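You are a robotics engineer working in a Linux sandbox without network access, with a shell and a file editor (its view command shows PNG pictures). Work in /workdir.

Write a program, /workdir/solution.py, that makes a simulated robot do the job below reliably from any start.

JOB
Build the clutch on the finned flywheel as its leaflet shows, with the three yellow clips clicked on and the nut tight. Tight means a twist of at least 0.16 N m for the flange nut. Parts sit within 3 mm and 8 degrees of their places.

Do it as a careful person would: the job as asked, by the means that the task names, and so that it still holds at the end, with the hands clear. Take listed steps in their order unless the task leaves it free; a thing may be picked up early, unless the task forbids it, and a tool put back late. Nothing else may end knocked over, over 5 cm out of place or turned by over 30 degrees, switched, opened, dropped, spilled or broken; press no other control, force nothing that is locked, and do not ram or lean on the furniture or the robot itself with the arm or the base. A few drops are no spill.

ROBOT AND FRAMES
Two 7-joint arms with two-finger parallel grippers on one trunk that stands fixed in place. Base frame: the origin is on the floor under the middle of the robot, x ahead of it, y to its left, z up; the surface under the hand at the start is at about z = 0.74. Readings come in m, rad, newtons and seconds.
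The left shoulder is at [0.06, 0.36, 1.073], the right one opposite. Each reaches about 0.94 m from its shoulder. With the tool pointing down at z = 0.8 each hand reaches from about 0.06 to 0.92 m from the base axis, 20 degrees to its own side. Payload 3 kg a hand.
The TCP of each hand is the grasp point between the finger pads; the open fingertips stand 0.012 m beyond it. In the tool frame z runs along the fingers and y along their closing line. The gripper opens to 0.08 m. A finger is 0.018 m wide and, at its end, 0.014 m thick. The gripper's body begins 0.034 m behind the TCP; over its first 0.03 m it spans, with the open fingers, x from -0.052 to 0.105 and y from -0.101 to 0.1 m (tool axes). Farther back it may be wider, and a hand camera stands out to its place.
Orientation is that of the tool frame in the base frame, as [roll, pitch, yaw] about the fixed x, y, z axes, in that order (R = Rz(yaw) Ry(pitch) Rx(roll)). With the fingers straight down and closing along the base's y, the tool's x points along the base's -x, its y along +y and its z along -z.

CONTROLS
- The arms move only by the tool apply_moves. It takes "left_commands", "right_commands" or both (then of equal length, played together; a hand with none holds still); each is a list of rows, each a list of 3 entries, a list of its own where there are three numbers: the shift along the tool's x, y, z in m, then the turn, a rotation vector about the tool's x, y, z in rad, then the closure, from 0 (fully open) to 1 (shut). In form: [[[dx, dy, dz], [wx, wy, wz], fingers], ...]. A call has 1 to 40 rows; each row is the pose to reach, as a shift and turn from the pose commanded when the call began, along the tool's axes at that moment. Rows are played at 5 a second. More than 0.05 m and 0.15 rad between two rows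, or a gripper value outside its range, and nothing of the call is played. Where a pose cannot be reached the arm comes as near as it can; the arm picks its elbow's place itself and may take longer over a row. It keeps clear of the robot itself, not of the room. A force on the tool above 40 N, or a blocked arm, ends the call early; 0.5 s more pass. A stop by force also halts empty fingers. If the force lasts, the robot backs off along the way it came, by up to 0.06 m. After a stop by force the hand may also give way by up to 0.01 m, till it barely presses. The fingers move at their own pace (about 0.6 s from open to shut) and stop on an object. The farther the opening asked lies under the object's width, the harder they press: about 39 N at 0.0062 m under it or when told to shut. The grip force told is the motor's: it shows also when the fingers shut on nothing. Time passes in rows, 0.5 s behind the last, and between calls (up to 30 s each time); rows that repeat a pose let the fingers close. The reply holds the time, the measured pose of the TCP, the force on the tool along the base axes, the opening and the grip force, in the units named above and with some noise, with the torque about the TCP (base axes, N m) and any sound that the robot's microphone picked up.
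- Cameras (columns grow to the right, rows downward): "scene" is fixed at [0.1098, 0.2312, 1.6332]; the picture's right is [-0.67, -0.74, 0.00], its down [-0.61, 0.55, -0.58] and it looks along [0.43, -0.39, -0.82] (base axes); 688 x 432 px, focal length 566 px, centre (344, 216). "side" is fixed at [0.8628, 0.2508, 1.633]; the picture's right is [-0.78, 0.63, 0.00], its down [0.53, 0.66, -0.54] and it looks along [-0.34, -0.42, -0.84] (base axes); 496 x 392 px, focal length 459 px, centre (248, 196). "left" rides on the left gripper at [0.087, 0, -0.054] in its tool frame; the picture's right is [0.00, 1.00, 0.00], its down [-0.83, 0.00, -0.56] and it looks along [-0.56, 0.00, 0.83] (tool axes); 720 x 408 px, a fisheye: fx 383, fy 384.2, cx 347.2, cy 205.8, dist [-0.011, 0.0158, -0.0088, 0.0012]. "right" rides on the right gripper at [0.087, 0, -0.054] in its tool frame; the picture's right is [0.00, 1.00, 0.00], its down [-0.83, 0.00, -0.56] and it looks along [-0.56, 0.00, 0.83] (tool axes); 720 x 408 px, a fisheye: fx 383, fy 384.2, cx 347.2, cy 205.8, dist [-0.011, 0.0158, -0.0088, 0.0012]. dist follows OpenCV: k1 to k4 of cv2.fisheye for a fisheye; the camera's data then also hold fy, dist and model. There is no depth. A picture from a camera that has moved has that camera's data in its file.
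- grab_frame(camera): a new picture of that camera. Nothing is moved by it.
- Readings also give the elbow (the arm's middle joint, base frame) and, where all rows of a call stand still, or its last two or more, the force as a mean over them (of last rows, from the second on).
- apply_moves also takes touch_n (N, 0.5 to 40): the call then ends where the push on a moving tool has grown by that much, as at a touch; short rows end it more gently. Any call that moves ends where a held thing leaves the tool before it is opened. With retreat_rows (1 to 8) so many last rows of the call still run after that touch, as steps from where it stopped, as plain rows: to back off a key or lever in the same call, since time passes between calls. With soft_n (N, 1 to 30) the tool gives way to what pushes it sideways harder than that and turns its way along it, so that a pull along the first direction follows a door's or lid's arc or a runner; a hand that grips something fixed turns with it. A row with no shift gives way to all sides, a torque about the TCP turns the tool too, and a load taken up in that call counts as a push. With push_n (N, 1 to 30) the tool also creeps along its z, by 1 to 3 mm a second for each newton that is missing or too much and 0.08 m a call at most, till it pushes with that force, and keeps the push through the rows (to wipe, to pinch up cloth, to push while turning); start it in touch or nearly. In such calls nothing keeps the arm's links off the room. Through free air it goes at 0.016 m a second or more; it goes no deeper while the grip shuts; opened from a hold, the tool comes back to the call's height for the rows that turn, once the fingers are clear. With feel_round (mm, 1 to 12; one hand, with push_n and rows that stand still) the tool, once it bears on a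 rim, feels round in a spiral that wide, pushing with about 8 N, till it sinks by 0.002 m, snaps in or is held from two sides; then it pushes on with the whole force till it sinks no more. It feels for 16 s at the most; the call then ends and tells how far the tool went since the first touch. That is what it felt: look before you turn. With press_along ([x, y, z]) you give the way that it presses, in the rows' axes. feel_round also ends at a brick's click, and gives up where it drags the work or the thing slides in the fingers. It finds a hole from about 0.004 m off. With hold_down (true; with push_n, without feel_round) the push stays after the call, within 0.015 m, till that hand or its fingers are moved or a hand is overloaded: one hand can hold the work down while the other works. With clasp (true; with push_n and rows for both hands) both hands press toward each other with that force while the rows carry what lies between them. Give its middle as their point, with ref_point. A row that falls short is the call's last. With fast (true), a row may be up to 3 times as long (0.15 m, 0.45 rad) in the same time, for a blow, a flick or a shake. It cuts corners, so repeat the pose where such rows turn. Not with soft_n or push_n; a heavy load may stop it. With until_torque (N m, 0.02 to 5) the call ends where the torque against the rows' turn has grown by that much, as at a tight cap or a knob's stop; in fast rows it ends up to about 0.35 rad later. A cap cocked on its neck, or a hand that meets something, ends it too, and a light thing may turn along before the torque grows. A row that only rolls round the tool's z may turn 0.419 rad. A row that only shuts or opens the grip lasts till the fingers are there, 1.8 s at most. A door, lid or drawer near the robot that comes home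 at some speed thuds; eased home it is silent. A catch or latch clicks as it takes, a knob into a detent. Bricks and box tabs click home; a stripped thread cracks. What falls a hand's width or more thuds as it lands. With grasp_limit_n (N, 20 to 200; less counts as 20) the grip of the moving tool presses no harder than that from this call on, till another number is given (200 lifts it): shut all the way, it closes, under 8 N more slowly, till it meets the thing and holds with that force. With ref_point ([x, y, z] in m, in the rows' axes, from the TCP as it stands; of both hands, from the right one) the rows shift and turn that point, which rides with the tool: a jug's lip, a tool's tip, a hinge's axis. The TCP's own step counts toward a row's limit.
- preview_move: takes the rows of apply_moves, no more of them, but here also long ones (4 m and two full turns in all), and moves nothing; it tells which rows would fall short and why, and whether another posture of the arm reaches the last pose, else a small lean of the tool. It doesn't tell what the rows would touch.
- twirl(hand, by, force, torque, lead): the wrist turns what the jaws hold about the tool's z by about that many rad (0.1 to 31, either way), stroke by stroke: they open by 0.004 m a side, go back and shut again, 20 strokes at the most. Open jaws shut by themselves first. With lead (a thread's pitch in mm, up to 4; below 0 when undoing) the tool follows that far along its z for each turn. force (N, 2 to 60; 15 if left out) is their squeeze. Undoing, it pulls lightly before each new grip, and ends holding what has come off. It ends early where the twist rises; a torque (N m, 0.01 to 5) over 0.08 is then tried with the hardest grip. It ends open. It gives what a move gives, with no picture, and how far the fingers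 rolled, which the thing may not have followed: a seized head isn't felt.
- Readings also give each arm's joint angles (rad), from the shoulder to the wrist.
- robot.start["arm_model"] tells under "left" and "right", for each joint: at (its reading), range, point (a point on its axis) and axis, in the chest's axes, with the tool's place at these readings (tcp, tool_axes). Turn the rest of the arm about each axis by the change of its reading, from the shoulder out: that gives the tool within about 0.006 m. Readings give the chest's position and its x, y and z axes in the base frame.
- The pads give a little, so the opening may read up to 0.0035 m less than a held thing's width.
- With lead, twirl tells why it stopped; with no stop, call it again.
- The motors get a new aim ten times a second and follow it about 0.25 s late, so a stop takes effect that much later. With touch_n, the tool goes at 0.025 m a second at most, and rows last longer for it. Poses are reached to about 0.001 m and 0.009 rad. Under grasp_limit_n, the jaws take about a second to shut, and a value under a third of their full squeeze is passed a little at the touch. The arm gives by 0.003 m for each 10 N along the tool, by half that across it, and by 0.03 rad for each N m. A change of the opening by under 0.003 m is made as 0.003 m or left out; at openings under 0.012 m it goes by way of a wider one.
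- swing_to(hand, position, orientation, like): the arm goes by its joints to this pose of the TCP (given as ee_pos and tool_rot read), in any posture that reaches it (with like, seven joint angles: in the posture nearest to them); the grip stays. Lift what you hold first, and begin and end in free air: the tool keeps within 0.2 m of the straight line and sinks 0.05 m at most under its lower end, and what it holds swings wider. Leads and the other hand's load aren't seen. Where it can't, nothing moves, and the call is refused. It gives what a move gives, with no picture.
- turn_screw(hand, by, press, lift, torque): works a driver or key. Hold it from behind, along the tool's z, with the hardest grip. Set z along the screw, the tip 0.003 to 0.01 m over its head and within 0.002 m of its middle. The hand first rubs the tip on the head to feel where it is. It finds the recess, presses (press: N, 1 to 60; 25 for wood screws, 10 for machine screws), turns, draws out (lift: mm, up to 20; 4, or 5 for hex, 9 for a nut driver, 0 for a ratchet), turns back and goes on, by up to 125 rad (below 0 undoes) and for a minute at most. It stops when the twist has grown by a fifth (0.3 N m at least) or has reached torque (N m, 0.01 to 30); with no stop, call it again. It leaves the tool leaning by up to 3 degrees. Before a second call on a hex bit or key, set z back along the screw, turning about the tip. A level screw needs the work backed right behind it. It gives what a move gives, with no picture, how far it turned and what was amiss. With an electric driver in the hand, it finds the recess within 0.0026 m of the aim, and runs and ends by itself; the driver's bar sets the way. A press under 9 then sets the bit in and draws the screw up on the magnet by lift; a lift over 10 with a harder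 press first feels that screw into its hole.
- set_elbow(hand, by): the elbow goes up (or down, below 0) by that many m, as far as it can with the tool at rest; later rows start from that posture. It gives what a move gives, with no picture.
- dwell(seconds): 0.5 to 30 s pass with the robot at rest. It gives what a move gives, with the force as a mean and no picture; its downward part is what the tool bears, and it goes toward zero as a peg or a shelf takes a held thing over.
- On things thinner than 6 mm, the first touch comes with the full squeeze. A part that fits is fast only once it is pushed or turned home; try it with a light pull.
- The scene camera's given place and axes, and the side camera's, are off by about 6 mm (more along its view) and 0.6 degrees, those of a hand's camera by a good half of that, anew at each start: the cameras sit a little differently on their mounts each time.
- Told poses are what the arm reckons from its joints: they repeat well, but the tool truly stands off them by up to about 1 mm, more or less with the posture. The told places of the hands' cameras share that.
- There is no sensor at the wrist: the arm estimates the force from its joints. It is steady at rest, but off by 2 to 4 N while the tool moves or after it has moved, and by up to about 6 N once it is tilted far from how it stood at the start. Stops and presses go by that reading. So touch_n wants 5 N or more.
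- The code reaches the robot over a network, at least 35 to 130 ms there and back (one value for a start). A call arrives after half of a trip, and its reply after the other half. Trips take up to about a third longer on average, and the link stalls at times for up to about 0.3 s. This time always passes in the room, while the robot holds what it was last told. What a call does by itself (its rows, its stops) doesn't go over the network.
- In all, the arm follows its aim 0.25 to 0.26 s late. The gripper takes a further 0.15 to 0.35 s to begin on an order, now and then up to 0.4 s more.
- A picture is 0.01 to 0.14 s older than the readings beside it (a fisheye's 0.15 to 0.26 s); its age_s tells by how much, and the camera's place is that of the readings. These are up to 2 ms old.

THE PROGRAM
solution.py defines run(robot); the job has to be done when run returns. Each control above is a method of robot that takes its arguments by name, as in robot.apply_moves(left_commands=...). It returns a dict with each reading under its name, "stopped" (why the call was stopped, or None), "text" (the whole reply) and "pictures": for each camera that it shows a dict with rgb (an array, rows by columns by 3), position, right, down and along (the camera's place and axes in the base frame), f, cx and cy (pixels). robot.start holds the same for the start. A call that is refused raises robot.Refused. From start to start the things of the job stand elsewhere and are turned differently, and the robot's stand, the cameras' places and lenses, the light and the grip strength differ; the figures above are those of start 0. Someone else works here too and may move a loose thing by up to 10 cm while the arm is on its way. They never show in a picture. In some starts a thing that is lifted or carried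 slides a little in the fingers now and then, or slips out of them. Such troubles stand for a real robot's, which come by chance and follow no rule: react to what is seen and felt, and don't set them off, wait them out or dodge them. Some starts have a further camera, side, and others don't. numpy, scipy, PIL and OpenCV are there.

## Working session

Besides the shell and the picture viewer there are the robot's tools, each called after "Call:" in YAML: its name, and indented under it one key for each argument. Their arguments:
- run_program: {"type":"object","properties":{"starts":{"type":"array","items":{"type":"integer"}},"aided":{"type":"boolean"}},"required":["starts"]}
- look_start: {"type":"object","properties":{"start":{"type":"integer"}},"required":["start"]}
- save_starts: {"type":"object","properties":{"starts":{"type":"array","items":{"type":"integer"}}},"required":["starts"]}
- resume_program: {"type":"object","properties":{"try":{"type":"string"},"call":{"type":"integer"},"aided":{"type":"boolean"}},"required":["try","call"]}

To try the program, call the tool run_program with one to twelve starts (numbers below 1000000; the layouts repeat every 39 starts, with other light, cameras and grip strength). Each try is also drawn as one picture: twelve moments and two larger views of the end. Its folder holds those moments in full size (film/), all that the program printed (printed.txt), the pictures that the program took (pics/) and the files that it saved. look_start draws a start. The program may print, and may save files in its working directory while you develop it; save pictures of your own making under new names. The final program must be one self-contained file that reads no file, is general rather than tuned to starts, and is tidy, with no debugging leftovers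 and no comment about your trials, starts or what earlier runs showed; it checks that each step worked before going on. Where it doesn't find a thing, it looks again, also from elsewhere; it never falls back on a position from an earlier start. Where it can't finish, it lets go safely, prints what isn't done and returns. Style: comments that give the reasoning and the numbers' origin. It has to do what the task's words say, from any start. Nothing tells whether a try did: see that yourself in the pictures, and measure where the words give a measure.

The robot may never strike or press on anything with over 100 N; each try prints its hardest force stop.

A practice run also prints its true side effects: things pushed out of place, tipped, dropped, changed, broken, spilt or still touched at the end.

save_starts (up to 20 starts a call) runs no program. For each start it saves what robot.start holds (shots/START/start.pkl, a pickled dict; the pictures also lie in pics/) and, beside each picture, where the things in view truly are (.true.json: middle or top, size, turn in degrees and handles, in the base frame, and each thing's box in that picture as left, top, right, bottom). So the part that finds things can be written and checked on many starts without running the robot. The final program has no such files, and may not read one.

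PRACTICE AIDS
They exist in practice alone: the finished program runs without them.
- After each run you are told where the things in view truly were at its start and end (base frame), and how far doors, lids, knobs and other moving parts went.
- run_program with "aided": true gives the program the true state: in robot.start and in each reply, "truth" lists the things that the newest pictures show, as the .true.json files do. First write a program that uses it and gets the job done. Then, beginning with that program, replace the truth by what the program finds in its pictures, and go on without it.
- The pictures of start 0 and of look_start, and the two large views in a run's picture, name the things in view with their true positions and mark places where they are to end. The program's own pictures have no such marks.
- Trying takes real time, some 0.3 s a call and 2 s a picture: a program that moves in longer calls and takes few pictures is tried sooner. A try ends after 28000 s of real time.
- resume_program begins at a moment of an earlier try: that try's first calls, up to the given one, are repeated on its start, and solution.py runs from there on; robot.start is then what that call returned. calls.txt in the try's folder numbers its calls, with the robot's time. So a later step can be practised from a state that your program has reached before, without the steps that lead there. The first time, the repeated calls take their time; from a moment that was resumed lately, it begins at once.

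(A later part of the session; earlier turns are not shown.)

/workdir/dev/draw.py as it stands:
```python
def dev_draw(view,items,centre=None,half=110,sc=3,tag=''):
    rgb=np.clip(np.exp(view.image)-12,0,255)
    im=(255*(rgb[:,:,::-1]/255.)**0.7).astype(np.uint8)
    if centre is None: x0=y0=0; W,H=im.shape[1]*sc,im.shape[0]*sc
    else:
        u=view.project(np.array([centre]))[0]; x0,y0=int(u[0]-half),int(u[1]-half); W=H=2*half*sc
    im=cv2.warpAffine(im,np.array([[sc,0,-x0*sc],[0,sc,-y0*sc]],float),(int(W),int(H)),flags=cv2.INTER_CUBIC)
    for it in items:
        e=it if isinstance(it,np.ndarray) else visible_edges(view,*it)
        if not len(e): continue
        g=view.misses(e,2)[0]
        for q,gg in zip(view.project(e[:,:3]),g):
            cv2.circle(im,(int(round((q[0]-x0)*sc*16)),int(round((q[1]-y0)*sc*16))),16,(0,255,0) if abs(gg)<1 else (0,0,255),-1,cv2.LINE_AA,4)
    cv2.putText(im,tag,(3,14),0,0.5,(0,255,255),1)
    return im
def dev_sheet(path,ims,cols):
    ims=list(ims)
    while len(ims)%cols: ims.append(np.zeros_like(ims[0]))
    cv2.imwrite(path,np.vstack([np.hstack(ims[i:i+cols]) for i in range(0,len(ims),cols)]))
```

```bash
cd /workdir; cat src/40_hand.py src/60_plan.py
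```

```text
# ---------------------------------------------------------------------------
# The arms
# ---------------------------------------------------------------------------

STILL = ((0, 0, 0), (0, 0, 0))
REACH = 0.695           # shoulder to wrist; the arm is straight at 0.72


class Hand:
    def __init__(self, robot, side):
        self.robot, self.side = robot, side
        self.out = 1 if side == "left" else -1          # the way along y to its own side
        start = robot.start
        self.model = {k: np.array(v) for k, v in start["arm_model"][side].items()}
        self.chest = Pose(start["chest position"], np.array(start["chest axes"]).T)
        self.shoulder = self.chest(self.model["point"][0])
        self.snaps = 0          # how often a snap was heard while this hand worked
        self.read(start)
        self.told_mount = self.mount = self.pose.inverse() @ camera_pose(start["pictures"][side])
        self.yaw, self.lean = bearing(self.pose.axes[:, 1]) - np.pi / 2, 0.0
        self.closure = float(np.clip(1 - self.opening / WIDE, 0, 1))
        self.wood = None        # the table's colour to this hand's camera
        self.load = None

    def read(self, reply):
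        mine = lambda name: np.array(reply[f"{self.side}_{name}"], float)
        self.pose = Pose(mine("ee_pos"), Rotation.from_euler("xyz", mine("tool_rot")).as_matrix())
        self.opening, self.squeeze = float(mine("opening")), float(mine("grasp_force"))
        self.force, self.torque = mine("contact_force"), mine("torque")
        self.joints, self.elbow = mine("joint angles"), mine("elbow")
        self.stopped = reply["stopped"]
        self.snaps += any(line.startswith("heard") and "snap" in line for line in reply["text"].splitlines())

    @property
    def pos(self):
        return self.pose.pos

    def look(self):
        return View(self, self.robot.grab_frame(camera=self.side)["pictures"][self.side])

    def play(self, rows, **options):
        rows = [[[float(v) for v in shift], [float(v) for v in turn], self.closure] for shift, turn in rows]
        self.read(self.robot.apply_moves(**{f"{self.side}_commands": rows}, **options))

    def move(self, pos, yaw=None, lean=None, pace=0.035, rest=2, **options):
        """Go straight to a pose; pace is the mean length of a row. False if it was stopped.

        The rows at rest let the arm settle, as a picture is up to 0.26 s old.
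        """
        yaw, lean = self.yaw if yaw is None else yaw, self.lean if lean is None else lean
        start, yaw0, lean0 = self.pose, self.yaw, self.lean
        # What the tool stands off its nominal attitude is taken out on the way.
        slack = Rotation.from_matrix(tool_axes(yaw0, lean0).T @ start.axes).as_rotvec()
        angle = abs(yaw - yaw0) + abs(lean - lean0) + np.linalg.norm(slack)
        count = int(max(1, np.ceil(np.linalg.norm(pos - start.pos) / pace), np.ceil(angle / 0.11)))
        if count > 36:
            return (self.move((start.pos + pos) / 2, (yaw0 + yaw) / 2, (lean0 + lean) / 2, pace, 0, **options)
                    and self.move(pos, yaw, lean, pace, rest, **options))
        rows = []
        for i in range(1, count + 1):
            s = i / count - 0.3 * np.sin(TURN * i / count) / TURN       # eases in and out
            axes = tool_axes(yaw0 + s * (yaw - yaw0), lean0 + s * (lean - lean0)) @ spin((1 - s) * slack)
            rows.append((s * (pos - start.pos) @ start.axes, Rotation.from_matrix(start.axes.T @ axes).as_rotvec()))
        self.play(rows + rows[-1:] * rest, **options)
        self.yaw, self.lean = yaw, lean
        if self.stopped:
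            self.take_attitude()
        return not self.stopped

    def roll(self, angle, sink=0.0, step=0.35, wait=0, **options):
        """Turn the upright tool clockwise, as seen from above, and go down by sink meanwhile."""
        shares = np.linspace(0, 1, int(np.ceil(abs(angle) / step)) + 1)[1:]
        self.play([STILL] * wait + [((0, 0, s * sink), (0, 0, s * angle)) for s in shares], **options)
        self.take_attitude()

    def take_attitude(self):
        """Take yaw and lean from the readings; a lean within the arm's accuracy counts as none."""
        ahead = bearing(self.pose.axes[:, 1]) - np.pi / 2
        self.yaw = self.wound(ahead, self.pos)
        self.lean = np.round(np.arcsin(self.pose.axes[:, 2] @ heading(ahead)) / 0.05) * 0.05

    def tuck_elbow(self):
        """Turning the tool swings the elbow aside, and there may be a wall 0.2 m outside the shoulder."""
        outward = self.out * heading(bearing(self.pos - self.shoulder) + np.pi / 2)
        if (self.elbow - self.shoulder) @ outward > 0.04:
            self.read(self.robot.set_elbow(hand=self.side, by=0.2))

    def settle(self, pos):
        """Take out the last half millimetre that friction in the joints leaves."""
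        for _ in range(2):
            if apart(pos, self.pos) > 0.4 * MM:
                self.move(self.pos + 0.7 * (pos - self.pos), rest=1)

    def press(self, force, rows, **options):
        self.play([STILL] * rows, push_n=force, **options)

    def ease(self):
        """Take a push off again: the arm gives 0.3 mm for each newton."""
        self.play([((0, 0, -0.3 * MM * max(self.force[2], 0)), STILL[1])] * 2)

    def set_jaws(self, opening, **options):
        self.closure = float(np.clip(1 - opening / WIDE, 0, 1))
        self.play([STILL] * 3, **options)

    def mid_yaw(self, pos):
        """The yaw at which the last joint is in the middle of its range."""
        return bearing(pos - self.shoulder) + self.out * self.model["range"][6].mean()

    def wound(self, yaw, pos):
        """The yaw, give or take whole turns, that lies nearest to that."""
        return self.mid_yaw(pos) + wrap(yaw - self.mid_yaw(pos))

    def yaw_range(self, pos):
        """The yaws that keep the last joint 0.2 rad off its stops."""
        half = np.ptp(self.model["range"][6]) / 2 - 0.2
        return self.mid_yaw(pos) - half, self.mid_yaw(pos) + half

    def wrist(self, tool):
        """The wrist's centre lies 0.21 m behind the TCP and 0.088 m aside, toward the shoulder."""
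        back = tool((0, 0, -0.21))
        aside = (self.shoulder - back) @ tool.axes * (1, 1, 0)
        return back + 0.088 * tool.axes @ aside / np.linalg.norm(aside)

    def stretch(self, pos, yaw, lean=0.0):
        """How far the wrist is from the shoulder; without end if the yaw is out of range."""
        low, high = self.yaw_range(pos)
        if not low <= yaw <= high:
            return np.inf
        return np.linalg.norm(self.wrist(Pose(pos, tool_axes(yaw, lean))) - self.shoulder)

    def room(self, points, pos, yaw, lean, opening):
        """How near the hand and wrist come to any of these points, 30 mm counting as ample."""
        tool = Pose(pos, tool_axes(yaw, lean))
        points = points[np.linalg.norm(points - tool((0, 0, -0.15)), axis=1) < 0.25]
        p = tool.inverse()(points) / MM
        p[:, 1] = abs(p[:, 1])
        half = opening / 2 / MM
        boxes = [((-9, 0, -6), (9, half + 14, 12)),          # fingers and what they close over
                 ((-11, 0, -34), (11, half + 27, -6)),       # their roots
                 ((-52, 0, -110), (40, 101, -34)),           # body
                 ((40, 0, -110), (125, 35, -34))]            # camera
        gaps = [np.linalg.norm(np.maximum(np.maximum(low - p, p - high), 0), axis=1) for low, high in boxes]
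        gaps.append(np.hypot(np.maximum(np.hypot(p[:, 0], p[:, 1]) - 65, 0), np.maximum(p[:, 2] + 110, 0)))
        gaps.append(np.linalg.norm(points - self.wrist(tool), axis=1) / MM - 90)
        return np.min(gaps, initial=30) * MM


# ---------------------------------------------------------------------------
# Choosing grips and places
# ---------------------------------------------------------------------------

ALL_ROUND = np.arange(24) * TURN / 24
# Leaning gains reach, or room at a wall. Beyond 0.3 rad the camera would meet the table.
LEANS = (0.0, 0.15, -0.15, 0.3, -0.3, -0.45, -0.6)

# A shoe is held end to end, from its pivot boss to the far corner of its lining:
# only there do the fingers fit in between its neighbours on the flywheel.
SHOE_TURN, SHOE_GRIP = 0.558, (18.9, 16.0, 5.5)

SEATS = {
    SHIM: [Pose(np.append(p, DISC_TOP) * MM) for p in PIVOTS],
    SHOE: [Pose.flat((DISC_TOP + SHIM_THICK) * MM * UP, a) for a in THIRDS],
    CLIP: [Pose(np.append(p, 33.8) * MM) for p in PIVOTS],
    BUSH: [Pose(COLLAR_TOP * MM * UP)],
    DRUM: [Pose(22 * MM * UP)],
    NUT: [Pose(62 * MM * UP)],
}


class Hold:
    """A way to hold a part, in its own frame and in mm.

    point    where the middle between the fingertips goes
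    turns    the tool's yaws that it allows
    feel     the fingertips first touch what the part lies on
    final    the part can go onto the flywheel when held so
    """

    def __init__(self, point, turns, opening, width, feel=False, final=True, cost=0):
        self.point, self.opening, self.width = np.array(point) * MM, opening * MM, width * MM
        self.turns, self.feel, self.final, self.cost = turns, feel, final, cost


def shim_holds(bench, shim):
    if not bench.on_rack(shim.middle):
        return [Hold((0, 0, 0), ALL_ROUND, 24, 16.8, feel=True)]
    ends, off, flat = bench.rack.yaw + np.array([0, np.pi]), bench.off_rib(shim.middle), shim.pose.tilt < 0.1
    if flat and abs(off) < 7:
        # It overhangs its rib, so the fingertips can go below it if they close along the rack.
        return [Hold((0, 0, -2), ends + np.pi / 2, 24, 16.8), Hold((0, 0, 0), ends, 22, 16.8, feel=True, cost=2)]
    # Between the ribs the jaws close across the rack, 1.5 mm clear of the nearest rib.
    shift = np.sign(off) * max(15.5 - abs(off), 0) * heading(bench.rack.yaw)
    return [Hold(shift - 2 * (not flat) * UP, ends, 22, 16.8, feel=flat, final=flat)]


def holds(bench, part):
    """The heights keep the gripper's body, 46 mm above the fingertips, off the stud once a part is seated."""
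    if part is bench.flywheel:
        if bench.count_seated(BUSH):
            return [Hold((0, 0, 63), ALL_ROUND, 24, 8)]
        return [Hold((0, 0, 44), ALL_ROUND, 26, 11.8)]
    if part.shape is SHIM:
        return shim_holds(bench, part)
    return {
        SHOE: [Hold(SHOE_GRIP, SHOE_TURN + np.array([0, np.pi]), 60, 51.5),
               Hold(26.4 * heading(0.8) + 4 * UP, 0.8 + np.array([1, -1]) * np.pi / 2, 32, 19.5, final=False)],
        CLIP: [Hold((0, 0, 2.5), ALL_ROUND, 24, 13.7)],
        BUSH: [Hold((0, 0, 18), ALL_ROUND, 36, 21.5)],
        DRUM: [Hold((0, 0, 27), ALL_ROUND, 50, 34)],
        NUT: [Hold((0, 0, 5), np.pi / 2 + np.arange(6) * TURN / 6, 34, 19)],
    }[part.shape]


def effort(hand, obstacles, pos, yaw, lean, opening):
    """How ill a pose suits the hand; without end if it is out of reach or leaves under 3 mm of room."""
    stretch = hand.stretch(pos, yaw, lean)
    if stretch > REACH:
        return np.inf
    room = hand.room(obstacles, pos, yaw, lean, opening)
    if room < 3 * MM:
        return np.inf
    return (3 * (1 - room / 0.03) ** 2 + 4 * abs(lean) + 30 * max(stretch - 0.67, 0)
            + 0.1 * abs(yaw - bearing(pos - hand.shoulder)))


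class Grip:
    """A hold as one hand takes it."""

    def __init__(self, hand, hold, turn, lean):
        self.hand, self.hold, self.turn, self.lean = hand, hold, turn, lean

    def stance(self, part):
        """Position, yaw and lean of the tool."""
        tips = Pose.flat(part.pose.pos, part.yaw)(self.hold.point)
        yaw = self.hand.wound(part.yaw + self.turn, tips)
        # A leaning finger takes the part 4 mm from its low corner, which stays at the hold's height.
        pad = (5 * MM * np.sign(self.lean), 0, TIP)
        return tips + 4 * MM * abs(np.sin(self.lean)) * UP - tool_axes(yaw, self.lean) @ pad, yaw, self.lean


def grips(bench, part, hands, leans, without=None):
    """All grips that are possible where the part lies, as (effort, grip), best first."""
    obstacles = bench.obstacles(part, without, bench.rack if part.shape is SHIM else None)
    tries = [Grip(hand, hold, turn, lean)
             for hand in hands for hold in holds(bench, part) for turn in hold.turns for lean in leans]
    rated = [(effort(grip.hand, obstacles, *grip.stance(part), grip.hold.opening) + grip.hold.cost, grip)
             for grip in tries]
    return sorted((pair for pair in rated if pair[0] < np.inf), key=lambda pair: pair[0])


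def in_the_way(bench, part, hands):
    """The neighbour that keeps the hands from a part, if there is one."""
    if not grips(bench, part, hands, LEANS):
        for other in sorted([bench.flywheel] + bench.loose, key=lambda p: apart(p.middle, part.middle))[1:4]:
            if grips(bench, part, hands, LEANS, other):
                return other


def seat_yaw(bench, shape, seat, grip):
    """The best yaw of the tool over a seat, as (effort, yaw)."""
    hand, target = grip.hand, bench.flywheel.pose @ seat
    if shape is SHOE:
        # With the camera outside the ring of pins, the shaft hides nothing.
        tries = [(0.3 * (grip.turn == SHOE_TURN), target.yaw + grip.turn)]
    elif shape in (SHIM, CLIP):
        inward = bearing(bench.flywheel.middle - target.pos)
        tries = [(abs(off), inward + off) for off in (0, 0.3, -0.3, 0.6, -0.6)]
    elif shape is NUT:
        tries = [(0, hand.mid_yaw(target.pos) + STROKE / 2)]
    else:
        tries = [(0, bearing(target.pos - hand.shoulder))]
    tries = [(cost, hand.wound(yaw, target.pos)) for cost, yaw in tries]
    return min((cost if hand.stretch(target.pos + 0.045 * UP, yaw) < np.inf else np.inf, yaw) for cost, yaw in tries)


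def straight_on(bench, part, hand):
    """The best (grip, seat) with which this hand takes the part right onto the flywheel, or None."""
    taken = [seat for shape, seat in bench.seated if shape is part.shape]
    free = [seat for seat in SEATS[part.shape]
            if not any(apart(seat(part.shape.middle), other(part.shape.middle)) < 0.01 for other in taken)]
    plans = [(cost + seat_yaw(bench, part.shape, seat, grip)[0], grip, seat)
             for cost, grip in grips(bench, part, [hand], [0.0]) if grip.hold.final for seat in free]
    best = min(plans, key=lambda plan: plan[0], default=[np.inf])
    return best[1:] if best[0] < np.inf else None


def can_work(bench, hand, place):
    """Whether the hand can stand upright over any pin, turned any way, with the flywheel at this place."""
    pos = place + 0.042 * UP
    return (hand.stretch(pos, hand.mid_yaw(pos)) < REACH - 0.035
            and all(hand.room(bench.fixtures, pos - RING * MM * heading(yaw), yaw, 0.0, WIDE) > 8 * MM
                    for yaw in ALL_ROUND[::2]))


def free_places(bench, part, near):
    """Places on the bare table for this part, those with room all round and near the given point first."""
    others = bench.obstacles(part)
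    room = spatial.KDTree(others[:, :2]).query(bench.bare[:, :2])[0] - part.shape.radius
    ample = 0.025 if part is bench.flywheel else 0.045
    cost = np.linalg.norm((bench.bare - near)[:, :2], axis=1) + 8 * np.maximum(ample - room, 0)
    return [np.append(bench.bare[i, :2], bench.level) for i in np.argsort(cost) if room[i] > 0.012]
```

```bash
cd /workdir; cat src/70_job.py
```

```text
# ---------------------------------------------------------------------------
# Handling
# ---------------------------------------------------------------------------

class Load:
    """A part in the fingers; held is its pose in the tool frame."""

    def __init__(self, part, grip, held):
        self.part, self.grip, self.held = part, grip, held

    def hang(self, lean):
        """How far the part or the fingertips reach below the TCP."""
        lowest = Part(self.part.shape, Pose(axes=tool_axes(0.0, lean)) @ self.held).rims()[:, 2].min()
        return max(-lowest, TIP * np.cos(lean) + 9 * MM * abs(np.sin(lean)))

    def tcp_for(self, place, yaw, lean=0.0, point=(0, 0, 0)):
        """Where the TCP has to be for this point of the part to be at that place."""
        return place - tool_axes(yaw, lean) @ self.held(point)


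def back_to(height, pos, yaw, lean):
    """The point at this height on the tool's axis."""
    axis = tool_axes(yaw, lean)[:, 2]
    return pos + axis * (height - pos[2]) / axis[2]


class Handler:
    """Looks for parts, takes them, carries them and puts them down."""

    def __init__(self, robot):
        self.hands = [Hand(robot, side) for side in ("left", "right")]
        self.bench = Bench()

    def free_height(self, hand):
        """The TCP's height at which the fingers and their load pass 12 mm over the stud."""
        return self.bench.level + (STUD_TOP + 12) * MM + (hand.load.hang(hand.lean) if hand.load else TIP)

    def go(self, hand, pos, yaw=None, lean=None, **options):
        hand.move(pos, yaw, lean, **options)
        self.check(hand)
        if np.linalg.norm(hand.pos - pos) > 6 * MM:
            raise Trouble(f"the {hand.side} hand did not get where it was sent")

    def check(self, hand):
        self.check_load(hand)
        if hand.stopped:
            raise Trouble(hand.stopped)

    def check_load(self, hand):
        if hand.load and hand.opening < hand.load.grip.hold.width - 4.5 * MM:
            name, hand.load = hand.load.part.shape.name, None
            raise Trouble(f"the {name} has left the fingers")

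    def rise(self, hand, height=None, **options):
        height = height or self.free_height(hand)
        if hand.pos[2] < height - 3 * MM:
            self.go(hand, back_to(height, hand.pos, hand.yaw, hand.lean), **{"pace": 0.02, "rest": 0, **options})

    def route(self, hand, end):
        """Stances that lead to this one. For a wide turn the hand stops upright where it has room."""
        start = (hand.pos, hand.yaw, hand.lean)
        hub = np.append(hand.shoulder[:2] + (0.45, -0.2 * hand.out), max(hand.pos[2], end[0][2]))
        routes = [[end]] * (abs(end[1] - hand.yaw) < 0.6)
        routes += [[(at, np.clip(yaw, *hand.yaw_range(at)), 0.0) for yaw in (hand.yaw, end[1])] + [end]
                   for at in (hand.pos, end[0], hub)]

        def least_room(route):
            stances = [[a + s * (b - a) for a, b in zip(*leg)]
                       for leg in zip([start] + route, route) for s in np.linspace(0.02, 0.98, 16)]
            return min(hand.room(self.bench.fixtures, *stance, hand.opening)
                       - max(min(hand.stretch(*stance), 1) - REACH, 0) for stance in stances)

        # No route has more room than its ends.
        enough = min(0.015, *(hand.room(self.bench.fixtures, *s, hand.opening) - 2 * MM for s in (start, end)))
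        return next((route for route in routes if least_room(route) >= enough), None) or max(routes, key=least_room)

    def travel(self, hand, pos, yaw, lean=0.0):
        """Go up, across and, if pos is lower than the free height, stop above it."""
        self.rise(hand)
        end = (back_to(max(self.free_height(hand), pos[2]), pos, yaw, lean), yaw, lean)
        for stance in self.route(hand, end):
            while apart(stance[0], hand.pos) < 5 * MM and stance[2] == hand.lean == 0 and abs(stance[1] - hand.yaw) > 0.3:
                hand.roll(np.clip(hand.yaw - stance[1], -1.75, 1.75))
                self.check(hand)
                hand.tuck_elbow()
            if stance is end or np.linalg.norm(stance[0] - hand.pos) > 5 * MM or stance[2] != hand.lean:
                self.go(hand, *stance, pace=0.028 if hand.load else 0.036, rest=2 * (stance is end))
                hand.tuck_elbow()

    def park(self, hand):
        pos = np.array([0.33, 0.38 * hand.out, self.bench.level + 0.31])
        if np.linalg.norm(hand.pos - pos) > 0.02:
            self.travel(hand, pos, 0.0)

    def use(self, hand):
        for other in self.hands:
            if other is not hand:
                self.park(other)

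    def survey(self):
        """Picture the whole table from 0.25 m up, in three rows, and find everything anew."""
        views = []
        for hand, rows in zip(self.hands, ((0.17,), (-0.35, -0.09))):
            self.use(hand)
            hand.set_jaws(WIDE)
            mine, xs = [], [0.37, 0.51, 0.64, 0.77]
            for y in rows:
                for x in xs:
                    self.travel(hand, np.array([x, y, self.bench.level + 0.25]), 0.0)
                    mine.append(hand.look())
                xs.reverse()
            if hand.wood is None:
                find_pads(hand, mine[0])
                hand.wood = np.median(np.vstack([view.chroma[view.clear > 0] for view in mine]), axis=0) @ (1, 1j)
            views += mine
        self.bench.take_in(views)

    def look_at_shims(self):
        """Picture the shims closely from two sides, which tells how each lies. The rack is found by them."""
        bench = self.bench
        shims = sorted((part for part in bench.loose if part.shape is SHIM), key=lambda part: part.middle[1])
        while shims:
            centre = np.append(shims[len(shims) // 2].middle[:2], bench.level)
            hand = min(self.hands, key=lambda h: apart(h.shoulder, centre) - 0.1 * (h.side == "right"))
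            self.use(hand)
            yaw, views = bearing(centre - hand.shoulder), []
            for aside in (0.035, -0.035):
                self.travel(hand, centre + 0.13 * UP + aside * heading(yaw + np.pi / 2), yaw)
                views.append(hand.look())
            bench.rack = bench.rack or find_rack(views, centre)
            for shim in [shim for shim in shims if apart(shim.middle, centre) < 0.075]:
                shims.remove(shim)
                shim.pose = bench.find_rest(views, shim)

    def locate(self, view, part):
        """Measure a part that should be within 15 mm of where it was seen last."""
        shape, starts = part.shape, [part.pose]
        for _, pose in search(view, shape, part.middle, 0.015, max(0.4 * MM, shape.radius / 70), 2):
            if part is self.bench.flywheel:
                pose = turn_to_match([view], shape, pose)
            elif shape.period:
                pose = Pose.flat(pose.pos, part.yaw + wrap(pose.yaw - part.yaw, shape.period))
            starts.append(pose if shape.period else Pose(pose.pos, part.pose.axes))
        pose = max((fit([view], shape, start, on_table(shape)) for start in starts), key=lambda p: match([view], shape, p))
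        if match([view], shape, pose) < 0.5 or not coloured(view, shape, pose):
            raise Trouble(f"the {shape.name} is not where it was")
        part.pose = pose

    def examine(self, part, grip):
        """Hover over a part as for this grip, and measure it and its neighbours."""
        hand = grip.hand
        self.use(hand)
        self.travel(hand, *grip.stance(part))
        view = hand.look()
        self.locate(view, part)
        for other in self.bench.loose:
            if other is not part and apart(other.middle, part.middle) < 0.09:
                pose = fit([view], other.shape, other.pose, on_table(other.shape), (10, 6, 3, 2))
                if match([view], other.shape, pose) > 0.7:
                    other.pose = pose

    def take(self, part, grip):
        hand, shape, hold = grip.hand, part.shape, grip.hold
        self.use(hand)
        hand.set_jaws(hold.opening)
        pos, yaw, lean = grip.stance(part)
        if apart(back_to(hand.pos[2], pos, yaw, lean), hand.pos) > 0.01 or abs(yaw - hand.yaw) + abs(lean - hand.lean) > 0.1:
            self.travel(hand, pos, yaw, lean)
        # The last picture is taken with the fingertips still 12 mm or more above the part.
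        low = pos[2] + max(shape.height - hold.point[2] + 0.012, 0.03)
        self.go(hand, back_to(low, pos, yaw, lean), yaw, lean, pace=0.02)
        view = hand.look()
        part.pose = fit([view], shape, part.pose, on_table(shape))
        if match([view], shape, part.pose) < 0.4:
            raise Trouble(f"the {shape.name} is not where it was")
        pos, yaw, lean = grip.stance(part)
        self.go(hand, back_to(low - 0.008, pos, yaw, lean), yaw, lean, rest=0)
        if hold.feel:
            self.go(hand, back_to(pos[2] + 3 * MM, pos, yaw, lean), pace=0.004, rest=0, touch_n=8)
            if hand.move(pos - 4 * MM * UP, pace=0.0006, touch_n=5):
                raise Trouble("the fingertips found nothing under the shim")
        else:
            self.go(hand, pos, pace=0.004, rest=1, touch_n=8)
        hand.set_jaws(0.0)
        if not -4 * MM < hand.opening - hold.width < 2 * MM:
            raise Trouble(f"the jaws closed to {hand.opening / MM:.1f} mm on the {shape.name}")
        held = hand.pose.inverse() @ part.pose
        held.pos[1] -= (hand.pose.inverse()(Pose.flat(part.pose.pos, part.yaw)(hold.point)))[1]   # the jaws centre it
        hand.load = Load(part, grip, held)
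        self.go(hand, back_to(hand.pos[2] + 0.015, hand.pos, hand.yaw, lean), pace=0.005)
        self.measure_load(hand, hand.look())

    def measure_load(self, hand, view):
        load = hand.load
        shape = load.part.shape
        pose = fit([view], shape, view.tool @ load.held, spread(1, 0.5, 0.03, 0.05 * bool(shape.period)))
        load.held = view.tool.inverse() @ pose
        Part(shape, pose).hide_in(view)

    def put_down(self, hand, near, suits=lambda part: True):
        """Set the load on the bare table, at a place and turn that suit what is to follow."""
        load, lean = hand.load, hand.lean
        part, shape = load.part, load.part.shape
        obstacles, opening = self.bench.obstacles(part), load.grip.hold.opening
        for place in free_places(self.bench, part, near)[:1500:3]:
            tries = []
            for yaw in ALL_ROUND[::2]:
                yaw = hand.wound(yaw, place)
                pos = load.tcp_for(place, yaw, lean, shape.middle)
                pos[2] = place[2] + load.hang(lean)
                tries.append((effort(hand, obstacles, pos, yaw, lean, opening), pos, yaw))
            for cost, pos, yaw in sorted(tries, key=lambda t: t[0])[:3]:
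                turned = (Pose(pos, tool_axes(yaw, lean)) @ load.held).yaw if shape.period else 0.0
                part.pose = Pose.flat(place, turned) @ Pose(-shape.middle)
                if cost < np.inf and suits(part):
                    self.travel(hand, pos, yaw, lean)
                    self.go(hand, back_to(pos[2] + 0.045, pos, yaw, lean), pace=0.015, rest=0)
                    hand.move(pos - 0.5 * MM * UP, pace=0.003, touch_n=6)
                    self.check_load(hand)
                    self.release(hand, opening)
                    return
        raise Trouble(f"there is no free place for the {shape.name}")

    def release(self, hand, opening):
        hand.set_jaws(opening)
        hand.load = None
        self.rise(hand)


# ---------------------------------------------------------------------------
# The job
# ---------------------------------------------------------------------------

STROKE = 4 * TURN / 6           # four flats of the nut, well within the last joint's range
LEAD = 1.25 * MM / TURN         # the M8 stud's thread, per rad
PATIENCE = 14                   # setbacks after which the job is given up


class Job(Handler):
    def __init__(self, robot):
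        super().__init__(robot)
        self.worker, self.calibrated = None, []

    def build(self):
        """The leaflet's order: shims, shoes, clips, bush, drum, nut."""
        setbacks, ready = 0, False
        for shape, seats in SEATS.items():
            while self.bench.count_seated(shape) < len(seats):
                try:
                    if not ready:
                        self.prepare()
                        ready = True
                    self.mount(shape)
                except Trouble as trouble:
                    setbacks += 1
                    print(f"Setback {setbacks}: {trouble}.")
                    if setbacks >= PATIENCE:
                        raise
                    self.let_go()
                    ready = False

    def let_go(self):
        """Put down what is held and draw the hands back."""
        for hand in self.hands:
            try:
                if hand.load:
                    self.rise(hand)
                    self.put_down(hand, self.staging())
            except Trouble as trouble:
                print(f"While putting down: {trouble}.")
            if not hand.load and hand.pos[2] < self.free_height(hand) - 3 * MM:
                if hand.closure == 1:
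                    hand.set_jaws(hand.opening + 8 * MM)
                hand.move(back_to(self.free_height(hand), hand.pos, hand.yaw, hand.lean), pace=0.015)
            hand.tuck_elbow()

    def staging(self):
        """A point between the flywheel and the robot's middle, near which parts are put down."""
        return (self.bench.flywheel.middle + (0.5, -0.1 if self.worker is self.hands[1] else 0.1, 0)) / 2

    def prepare(self):
        """Find everything, see that a hand can work all round the flywheel, and measure that closely."""
        bench = self.bench
        self.survey()
        self.look_at_shims()
        flywheel = bench.flywheel
        by_nearness = sorted(self.hands, key=lambda h: apart(h.shoulder, flywheel.middle) - 0.1 * (h is self.worker))
        able = [hand for hand in by_nearness if can_work(bench, hand, flywheel.middle)]
        self.worker = hand = (able or by_nearness)[0]
        if not able or any(in_the_way(bench, part, self.hands) is flywheel for part in bench.loose):
            self.fetch(flywheel, flywheel.middle, self.suits_flywheel)
        self.use(hand)
        hand.set_jaws(WIDE)
        views = []
        for i, turn in enumerate((-0.7,) if hand in self.calibrated else (-0.7, -2.1, 0.7, 2.1)):
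            yaw = hand.mid_yaw(flywheel.middle) - hand.out * turn
            self.travel(hand, flywheel.middle + (0.1 + 0.04 * (i == 0)) * UP + 0.015 * heading(yaw), yaw)
            views.append(hand.look())
            if i == 0:
                self.locate(views[0], flywheel)
        if hand not in self.calibrated:
            flywheel.pose = calibrate(hand, views, flywheel.shape, flywheel.pose)
            if match(views, flywheel.shape, flywheel.pose) < 0.55:
                raise Trouble("the pictures of the flywheel do not agree")
            bench.level = flywheel.pose.pos[2]
            self.calibrated.append(hand)

    def suits_flywheel(self, flywheel):
        """A place that stays good even if the flywheel is set down 10 mm off."""
        return (can_work(self.bench, self.worker, flywheel.middle + (0.01, 0, 0))
                and not any(in_the_way(self.bench, part, self.hands) is flywheel for part in self.bench.loose))

    def fetch(self, part, near, suits):
        """Bring a part to where the working hand can take it upright, with either hand and leaning if need be."""
        for examined in (False, True):
            options = grips(self.bench, part, self.hands, LEANS)
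            if not options:
                raise Trouble(f"no hand can get at the {part.shape.name}")
            grip = min(options, key=lambda pair: pair[0] + 0.3 * (pair[1].hand is not self.worker))[1]
            if not examined:
                self.examine(part, grip)
        self.take(part, grip)
        self.put_down(grip.hand, near, suits)

    def mount(self, shape):
        """Get one more part of this kind onto the flywheel, or at least nearer to it."""
        bench, hand = self.bench, self.worker
        parts = [part for part in bench.loose if part.shape is shape]
        if not parts:
            raise Trouble(f"no loose {shape.name} is to be seen")
        part = min(parts, key=lambda p: (not straight_on(bench, p, hand), apart(p.middle, bench.flywheel.middle)))
        if shape is BUSH:
            self.close_shoes()
        plan = straight_on(bench, part, hand)
        if plan:
            self.examine(part, plan[0])
            plan = straight_on(bench, part, hand)
        if not plan:
            other = in_the_way(bench, part, self.hands)
            if other is bench.flywheel:
                raise Trouble(f"the flywheel stands too near a {shape.name}")
            if other:
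                return self.fetch(other, self.staging(), lambda p: straight_on(bench, p, hand))
            return self.fetch(part, self.staging(), lambda p: straight_on(bench, p, hand))
        grip, seat = plan
        self.take(part, grip)
        goal = self.line_up(seat)
        {SHIM: self.drop_shim, SHOE: self.lower_shoe, CLIP: self.click_clip,
         BUSH: self.lower_bush, DRUM: self.lower_drum, NUT: self.screw_nut}[shape](goal)
        self.inspect(part, seat)

    def measure_flywheel(self, view, shape=None):
        flywheel = self.bench.flywheel
        shape = shape or flywheel.shape
        start = Pose.flat(np.append(flywheel.middle[:2], self.bench.level), flywheel.yaw)
        flywheel.pose = fit([view], shape, start, spread(2, 0.2, 0, 0.03), (8, 5, 3, 2, 2))
        if match([view], shape, flywheel.pose) < 0.45:
            self.locate(view, flywheel)

    def line_up(self, seat):
        """Bring the load 3 mm over the pin or stud that it goes onto. Returns the TCP's place once it is seated.

        Part and flywheel are measured in the same picture, so that what is left of the camera's error cancels.
        """
        bench, hand = self.bench, self.worker
        load = hand.load
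        shape = load.part.shape
        lift = ((PIVOT_TOP if shape in (SHIM, SHOE, CLIP) else STUD_TOP) + 3) * MM - seat.pos[2]
        yaw = seat_yaw(bench, shape, seat, load.grip)[1]
        self.travel(hand, load.tcp_for(bench.flywheel.pose(seat.pos), yaw) + 0.015 * heading(yaw), yaw)
        for attempt in range(4):
            view = hand.look()
            self.measure_load(hand, view)
            self.measure_flywheel(view)
            target = bench.flywheel.pose @ seat
            if shape is SHOE:
                yaw += wrap(target.yaw - (Pose(axes=tool_axes(yaw)) @ load.held).yaw)
            goal = load.tcp_for(target.pos, yaw)
            if attempt and apart(goal, hand.pos) < 0.4 * MM:
                break
            if attempt == 0:
                self.go(hand, np.append(goal[:2], hand.pos[2]), yaw, rest=0)
                self.go(hand, goal + (lift + 0.008) * UP, pace=0.012, rest=0)
                self.go(hand, goal + lift * UP, pace=0.004, touch_n=8)
            hand.settle(goal + lift * UP)
        return goal

    def lower(self, pos, pace=0.002, touch_n=6):
        """Go down to pos till something is felt; returns by how much the hand stays above it."""
        self.worker.move(np.append(self.worker.pos[:2], pos[2]), pace=pace, touch_n=touch_n)
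        self.check_load(self.worker)
        return self.worker.pos[2] - pos[2]

    def drop_shim(self, goal):
        # The fingertips stop 2 mm over the guide pins; the shim falls the rest of the way down its pivot.
        if self.lower((self.bench.level + 33 * MM + TIP) * UP) > 2 * MM:
            raise Trouble("the shim did not go onto its pin")
        self.release(self.worker, 24 * MM)

    def lower_shoe(self, goal):
        # 2.5 mm above its seat the gripper's body is still 3 mm clear of the stud.
        if self.lower(goal + 2.5 * MM * UP) > 2 * MM:
            raise Trouble("the shoe did not go onto its pins")
        self.release(self.worker, self.worker.opening + 6 * MM)

    def click_clip(self, goal):
        hand, snaps = self.worker, self.worker.snaps
        # It meets its pin 3.5 mm above the seat, and snaps on at 25 N or less.
        if self.lower(goal, 0.001, 5) > 5 * MM:
            raise Trouble("the clip did not go onto its pin")
        for force in (28, 36):
            if hand.snaps == snaps:
                hand.press(force, 14)
                hand.ease()
        if hand.snaps == snaps:
            raise Trouble("the clip did not click")
        self.release(hand, 24 * MM)

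    def close_shoes(self):
        """Pinch the linings inward from three sides, as the drum clears them by under a millimetre."""
        bench, hand = self.bench, self.worker
        self.use(hand)
        hand.set_jaws(WIDE)
        for k in range(3):
            # One finger bears on a lining 80 degrees from its pivot, where it has the most leverage.
            middle = hand.mid_yaw(bench.flywheel.middle)
            yaw = middle + wrap(bench.flywheel.yaw + np.radians(170) - middle, TURN / 6) + (k - 1) * TURN / 6
            if k == 0:
                self.travel(hand, bench.flywheel.middle, yaw)
                self.measure_flywheel(hand.look())
            self.go(hand, bench.flywheel.middle + 0.058 * UP, yaw, rest=0)
            self.go(hand, bench.flywheel.middle + (29 * MM + TIP) * UP, pace=0.004, rest=0, touch_n=8)
            hand.set_jaws(66 * MM, grasp_limit_n=20)
            hand.set_jaws(WIDE, grasp_limit_n=200)
            self.rise(hand, bench.level + 0.058)
        self.rise(hand)

    def lower_bush(self, goal):
        if self.lower(goal - 1 * MM * UP, 0.003) > 3 * MM:
            raise Trouble("the bush did not go onto the shaft")
        self.release(self.worker, 32 * MM)

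    def lower_drum(self, goal):
        hand = self.worker
        if self.lower(goal - 1 * MM * UP, 0.003) > 2.5 * MM:
            hand.press(25, 16)
            hand.ease()
        self.release(hand, 48 * MM)

    def measure_nut(self, pose):
        view = self.worker.look()
        axis = Pose.flat(np.append(self.bench.flywheel.middle[:2], pose.pos[2]), pose.yaw)
        pose = fit([view], NUT, axis, spread(0.2, 2, 0, 0.1))
        if match([view], NUT, pose) < 0.4:
            raise Trouble("the nut is not on the stud")
        return pose

    def screw_nut(self, goal):
        bench, hand = self.bench, self.worker
        # The stud's tip enters it by 3 mm before the thread begins, 7.5 mm above the seat.
        if not 5 * MM < self.lower(goal, 0.001, 5) < 9.5 * MM:
            raise Trouble("the nut did not go onto the stud")
        held, hand.load = hand.load.held, None
        seat, top_yaw, idle = bench.level + SEATS[NUT][0].pos[2], hand.yaw, []
        nut = hand.pose @ held
        for _ in range(16):
            if nut.pos[2] - seat > LEAD * STROKE + 0.3 * MM:
                hand.roll(STROKE, LEAD * STROKE)
                idle.append(hand.torque[2])
            elif self.tighten(np.median(idle)):
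                return self.release(hand, 30 * MM)
            nut = hand.pose @ held
            hand.set_jaws(30 * MM)
            back = np.round((top_yaw - hand.yaw) / (TURN / 6)) * TURN / 6
            hand.roll(-back)
            nut = self.measure_nut(nut)
            yaw = hand.yaw + wrap(nut.yaw + np.pi / 2 - hand.yaw, TURN / 6)
            self.go(hand, nut.pos + (5 * MM + TIP) * UP, yaw, rest=1)
            hand.set_jaws(0.0)
            held = hand.pose.inverse() @ nut
        raise Trouble("the nut did not get tight")

    def tighten(self, idle):
        hand = self.worker
        hand.roll(STROKE - 0.3, step=0.13, wait=6, push_n=12, until_torque=0.28)
        hand.roll(0.2, step=0.03, wait=3, push_n=12)
        twist = hand.torque[2] - idle
        hand.roll(-0.01)
        hand.ease()
        return twist > 0.24

    def inspect(self, part, seat):
        """See that the part sits in its place, and note it there."""
        bench, hand, shape = self.bench, self.worker, part.shape
        bench.loose.remove(part)
        self.travel(hand, bench.flywheel.middle + 0.11 * UP + 0.015 * heading(hand.yaw), hand.yaw)
        view, flywheel = hand.look(), bench.flywheel
        if shape in (DRUM, NUT):
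            seat = flywheel.pose.inverse() @ turn_to_match([view], shape, flywheel.pose @ seat)
        self.measure_flywheel(view, assembly(bench.seated + [(shape, seat)]))
        behind = (flywheel.shape, flywheel.pose)
        pose = fit([view], shape, flywheel.pose @ seat, spread(0.3, 3, 0, 0.05 * bool(shape.period)), behind=behind)
        found = flywheel.pose.inverse() @ pose
        if match([view], shape, pose, behind) < 0.4 or np.linalg.norm(found.pos - seat.pos) > 2 * MM:
            raise Trouble(f"the {shape.name} is not seen on its seat")
        bench.seated.append((shape, Pose.flat(np.append(found.pos[:2], seat.pos[2]), found.yaw)))
        flywheel.shape = assembly(bench.seated)


def run(robot):
    job = Job(robot)
    try:
        job.build()
        print("The clutch is built.")
    except (Trouble, robot.Refused) as trouble:
        job.let_go()
        missing = [f"{len(seats) - job.bench.count_seated(shape)} x {shape.name}"
                   for shape, seats in SEATS.items() if job.bench.count_seated(shape) < len(seats)]
        print(f"Given up, as {trouble}. Not done: {', '.join(missing)}.")
    for hand in job.hands:
        job.park(hand)
```

```bash
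cd /workdir; cat dev/trace.py dev/replay.py dev/load.py dev/build.sh; ls runs
```

```text
# ---- development tracing ----
import json, functools, time, traceback, builtins
np.set_printoptions(suppress=True, linewidth=250)
_LOG = open('log.txt', 'w', buffering=1); _VIEWS = open('views.jsonl', 'w', buffering=1)
_S = dict(depth=0, n=0, pic=0, t=0, truth=[], known={}, job=None)
def log(*a): builtins.print('%4d %5.0f' % (_S['n'], _S['t']), ' ' * _S['depth'], *a, file=_LOG)
def print(*a): builtins.print(*a); log('PRINT', *a)
def mm(v): return np.round(np.array(v) * 1000, 1)
def ps(p): return '%s y%.1f t%.2f' % (mm(p.pos - [0, 0, 0.74]), np.degrees(p.yaw), p.tilt)
_KNOWN = ('t:', 'left_', 'right_', 'chest', 'left joints', 'right joints', 'stops so far', 'truth')
class _Robot:
    def __init__(s, r): s.r = r; s.start = r.start; s.Refused = r.Refused
    def __getattr__(s, k):
        def call(**kw):
            rep = getattr(s.r, k)(**kw); _S['n'] += 1; _S['t'] = rep.get('t', _S['t'])
            if k == 'grab_frame':
                _S['pic'] += 1; _S['truth'] = rep.get('truth', [])
                for t in _S['truth']:
                    old = _S['known'].setdefault(t['name'], [])
                    if not any(np.linalg.norm(np.array(o) - t['centre']) < 0.004 for o in old):
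                        old.append(t['centre'])
                        if _S['pic'] > 12 and t['centre'][2] < 0.775 + 0.03 * ('flywheel' in t['name']): log('   truth new', t['name'], t['centre'], t['yaw'], t['tilt'])
            else:
                side = 'left' if 'left_commands' in kw or kw.get('hand') == 'left' else 'right'
                opts = {a: b for a, b in kw.items() if 'commands' not in a}
                extra = [l[:150] for l in rep['text'].split('\n') if not l.startswith(_KNOWN)]
                log('.', side[0], mm(np.array(rep[side + '_ee_pos']) - [0, 0, 0.74]), 'o%.1f' % (1000 * rep[side + '_opening']), 'F', rep[side + '_contact_force'], 'Tz', rep[side + '_torque'][2], opts or '', extra or '')
            return rep
        return call
def _wrap(cls, name, before=None, after=None):
    f = getattr(cls, name)
    @functools.wraps(f)
    def g(*a, **k):
        if before: log(name, before(*a, **k))
        _S['depth'] += 1
        try: r = f(*a, **k)
        finally: _S['depth'] -= 1
        if after: log(name + ' ->', after(r, *a, **k))
        return r
    setattr(cls, name, g)
_match = match
def match(views, shape, pose, behind=None):
    _S['m'] = m = _match(views, shape, pose, behind); return m
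def _tr(shape, p):
    c = [t for t in _S['truth'] if shape.name in t['name']]
    if not c: return ''
    mid = p(shape.middle + [0, 0, shape.height / 2]); t = min(c, key=lambda t: np.linalg.norm(t['centre'] - mid))
    return 'TRUTH-est %s tilt %s' % (mm(t['centre'] - mid).round(0), t['tilt'])
def _look(r, h):
    j = _S['job']; b = j.bench; P = lambda p: (p.pos.tolist(), p.axes.tolist())
    _VIEWS.write(json.dumps(dict(pic=_S['pic'], call=_S['n'], side=h.side, opening=h.opening, pose=P(h.pose), mount=P(h.mount), told=P(h.told_mount), wood=h.wood and (h.wood.real, h.wood.imag), level=b.level,
        fw=b.flywheel and P(b.flywheel.pose), seated=[(s.name, P(p)) for s, p in b.seated], loose=[(p.shape.name, P(p.pose)) for p in b.loose], rack=b.rack and P(b.rack.pose), load=h.load and (h.load.part.shape.name, P(h.load.held)), truth=_S['truth'])) + '\n')
    return 'pic %d yaw %.2f lean %.2f elbow %s' % (_S['pic'], h.yaw, h.lean, h.elbow.round(2))
_g = lambda g, part: '%s %s %s yaw %.2f lean %.2f feel %d' % (part.shape.name, ps(part.pose), g.hand.side, g.stance(part)[1], g.lean, g.hold.feel)
_wrap(Hand, 'look', None, _look)
_wrap(Handler, 'survey', lambda j: '', lambda r, j: 'fw %s; ' % ps(j.bench.flywheel.pose) + '; '.join('%s %s' % (p.shape.name, mm(p.middle[:2]).round()) for p in j.bench.loose))
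_wrap(Handler, 'look_at_shims', None, lambda r, j: ps(j.bench.rack.pose))
_wrap(Bench, 'find_rest', None, lambda r, b, v, s: '%s m%.2f %s' % (ps(r), match(v, SHIM, r), _tr(SHIM, r)))
_wrap(Handler, 'locate', None, lambda r, j, v, p: '%s %s m%.2f %s' % (p.shape.name, ps(p.pose), _S['m'], _tr(p.shape, p.pose)))
_wrap(Handler, 'examine', lambda j, p, g: _g(g, p))
_wrap(Handler, 'take', lambda j, p, g: _g(g, p))
_wrap(Handler, 'put_down', lambda j, h, *a: h.load.part.shape.name)
_ml = Handler.measure_load
def _measure_load(j, h, v):
    import copy; w = copy.copy(v); w.clear = v.clear.copy(); l = h.load; sh = l.part.shape; old = l.held
    try: _ml(j, h, v)
    finally: log('load', sh.name, mm(l.held(sh.middle)), 'shift', mm(l.held(sh.middle) - old(sh.middle)), 'tilt %.2f m%.2f' % ((v.tool @ l.held).tilt, _match([w], sh, v.tool @ l.held)), _tr(sh, v.tool @ l.held))
Handler.measure_load = _measure_load
_wrap(Job, 'prepare', lambda j: '', lambda r, j: '%s fw %s m%.2f mount %s' % (j.worker.side, ps(j.bench.flywheel.pose), _S['m'], mm(j.worker.mount.pos - j.worker.told_mount.pos)))
_wrap(Job, 'fetch', lambda j, p, *a: p.shape.name)
_wrap(Job, 'mount', lambda j, s: '======== ' + s.name)
_wrap(Job, 'measure_flywheel', None, lambda r, j, *a: '%s m%.2f' % (ps(j.bench.flywheel.pose), _S['m']))
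_wrap(Job, 'line_up', lambda j, s: '', lambda r, j, s: 'goal %s off %s' % (mm(r - [0, 0, 0.74]), mm(j.worker.pos - r)))
_wrap(Job, 'lower', None, lambda r, *a, **k: mm(r))
_wrap(Job, 'measure_nut', None, lambda r, *a: '%s m%.2f %s' % (ps(r), _S['m'], _tr(NUT, r)))
_wrap(Job, 'tighten', lambda j, i: i, lambda r, *a: r)
_wrap(Job, 'close_shoes', lambda j: '')
_wrap(Job, 'inspect', lambda *a: '', lambda r, j, p, s: '%s %s y%.1f m%.2f' % (p.shape.name, mm(j.bench.seated[-1][1].pos), np.degrees(j.bench.seated[-1][1].yaw), _S['m']))
_init = Job.__init__
def _jinit(j, robot): _init(j, robot); _S['job'] = j
Job.__init__ = _jinit
_run = run
def run(robot):
    try: _run(_Robot(robot))
    except Exception: log(traceback.format_exc()); builtins.print(traceback.format_exc()[-600:])
exec(open('/workdir/dev/load.py').read())
SH={s.name:s for s in (FLYWHEEL,SHIM,SHOE,CLIP,BUSH,DRUM,NUT,RACK)}
_P=lambda p: Pose(p[0],np.array(p[1]))
def run_views(run,pics):
    """views with the state the program had when it took them"""
    rows={d['pic']:d for d in map(json.loads,open(run+'/views.jsonl'))}
    pngs=[p for p in sorted(glob.glob(run+'/pics/*.png'),key=lambda p:int(os.path.basename(p).split('_')[0])) if not os.path.basename(p).startswith('000_')]
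    out=[]
    for n in (pics if pics is not None else rows):
        d=rows[n]; h=FakeHand(d); h.mount=_P(d['mount']); h.pose=_P(d['pose']); h.wood=d['wood'] and complex(*d['wood'])
        v=View(h,read_pic(pngs[n-1])); v.d=d; v.name=str(n)
        v.seated=[(SH[s],_P(p)) for s,p in d['seated']]; v.fw=d['fw'] and _P(d['fw']); v.loose=[Part(SH[s],_P(p)) for s,p in d['loose']]
        v.load=d['load'] and (SH[d['load'][0]],v.tool@_P(d['load'][1])); v.rack=d['rack'] and Part(RACK,_P(d['rack'])); out.append(v)
    return out
import pickle,glob,sys,os,json,time
for f in sorted(glob.glob('/workdir/src/[1-8]*.py'))+['/workdir/dev/draw.py']: exec(compile(open(f).read(),f,'exec'))
np.set_printoptions(suppress=True,linewidth=200,precision=4)
class FakeHand:
    def __init__(s,d): s.told_mount=s.mount=Pose(*map(np.array,d['told'])); s.opening=d['opening']; s.side=d['side']
def load_views(pattern,hands=None):
    hands={} if hands is None else hands; out=[]
    for f in sorted(glob.glob(pattern)):
        d=pickle.load(open(f,'rb')); h=hands.setdefault(d['side'],FakeHand(d)); h.opening=d['opening']
        if 'mount' in d and not hasattr(h,'own'): h.mount=Pose(*d['mount'])
        h.pose=Pose(d['pos'],d['axes'])
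        v=View(h,d['pic']); v.name=os.path.basename(f)[:-4]; v.d=d; out.append(v)
    return out
def read_pic(png):
    j=json.load(open(png[:-4]+'.json')); j['rgb']=cv2.imread(png)[:,:,::-1].copy(); return j
def survey_views(run):
    info=json.load(open(run+'/info.json')); pngs=[p for p in sorted(glob.glob(run+'/pics/*.png')) if '000_' not in p]
    hands={}; out=[]
    for d,png in zip(info['views'],pngs):
        new=d['side'] not in hands; h=hands.setdefault(d['side'],FakeHand(d)); h.opening=d['opening']; pic=read_pic(png)
        h.pose=camera_pose(pic)@Pose(*map(np.array,d['told'])).inverse(); v=View(h,pic); v.name=png[-13:-4]; out.append(v)
    for side in hands:
        mine=[v for v in out if v.hand.side==side]; find_pads(hands[side],min(mine,key=lambda v:v.tool.pos[0])); hands[side].wood=np.median(np.vstack([v.chroma[v.clear>0] for v in mine]),axis=0)@(1,1j)
    return out,info['things']
SURVEYS=sorted(glob.glob('/workdir/runs/01[78]_start*'))
#!/bin/bash
# build.sh extra.py ... : core + extras -> solution.py
cd /workdir; cat src/[1-8]*.py "$@" > solution.py; python3 -m py_compile solution.py
002_start1
004_start0
005_start0
006_start0
007_start0
008_start0
009_start0
010_start0
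011_start0
012_start0
013_start0
014_start0
015_start0
016_start0
017_start40
017_start46
017_start48
017_start52
018_start55
018_start57
018_start58
018_start60
018_start63
018_start66
018_start68
018_start74
019_start40
019_start46
020_start0
```

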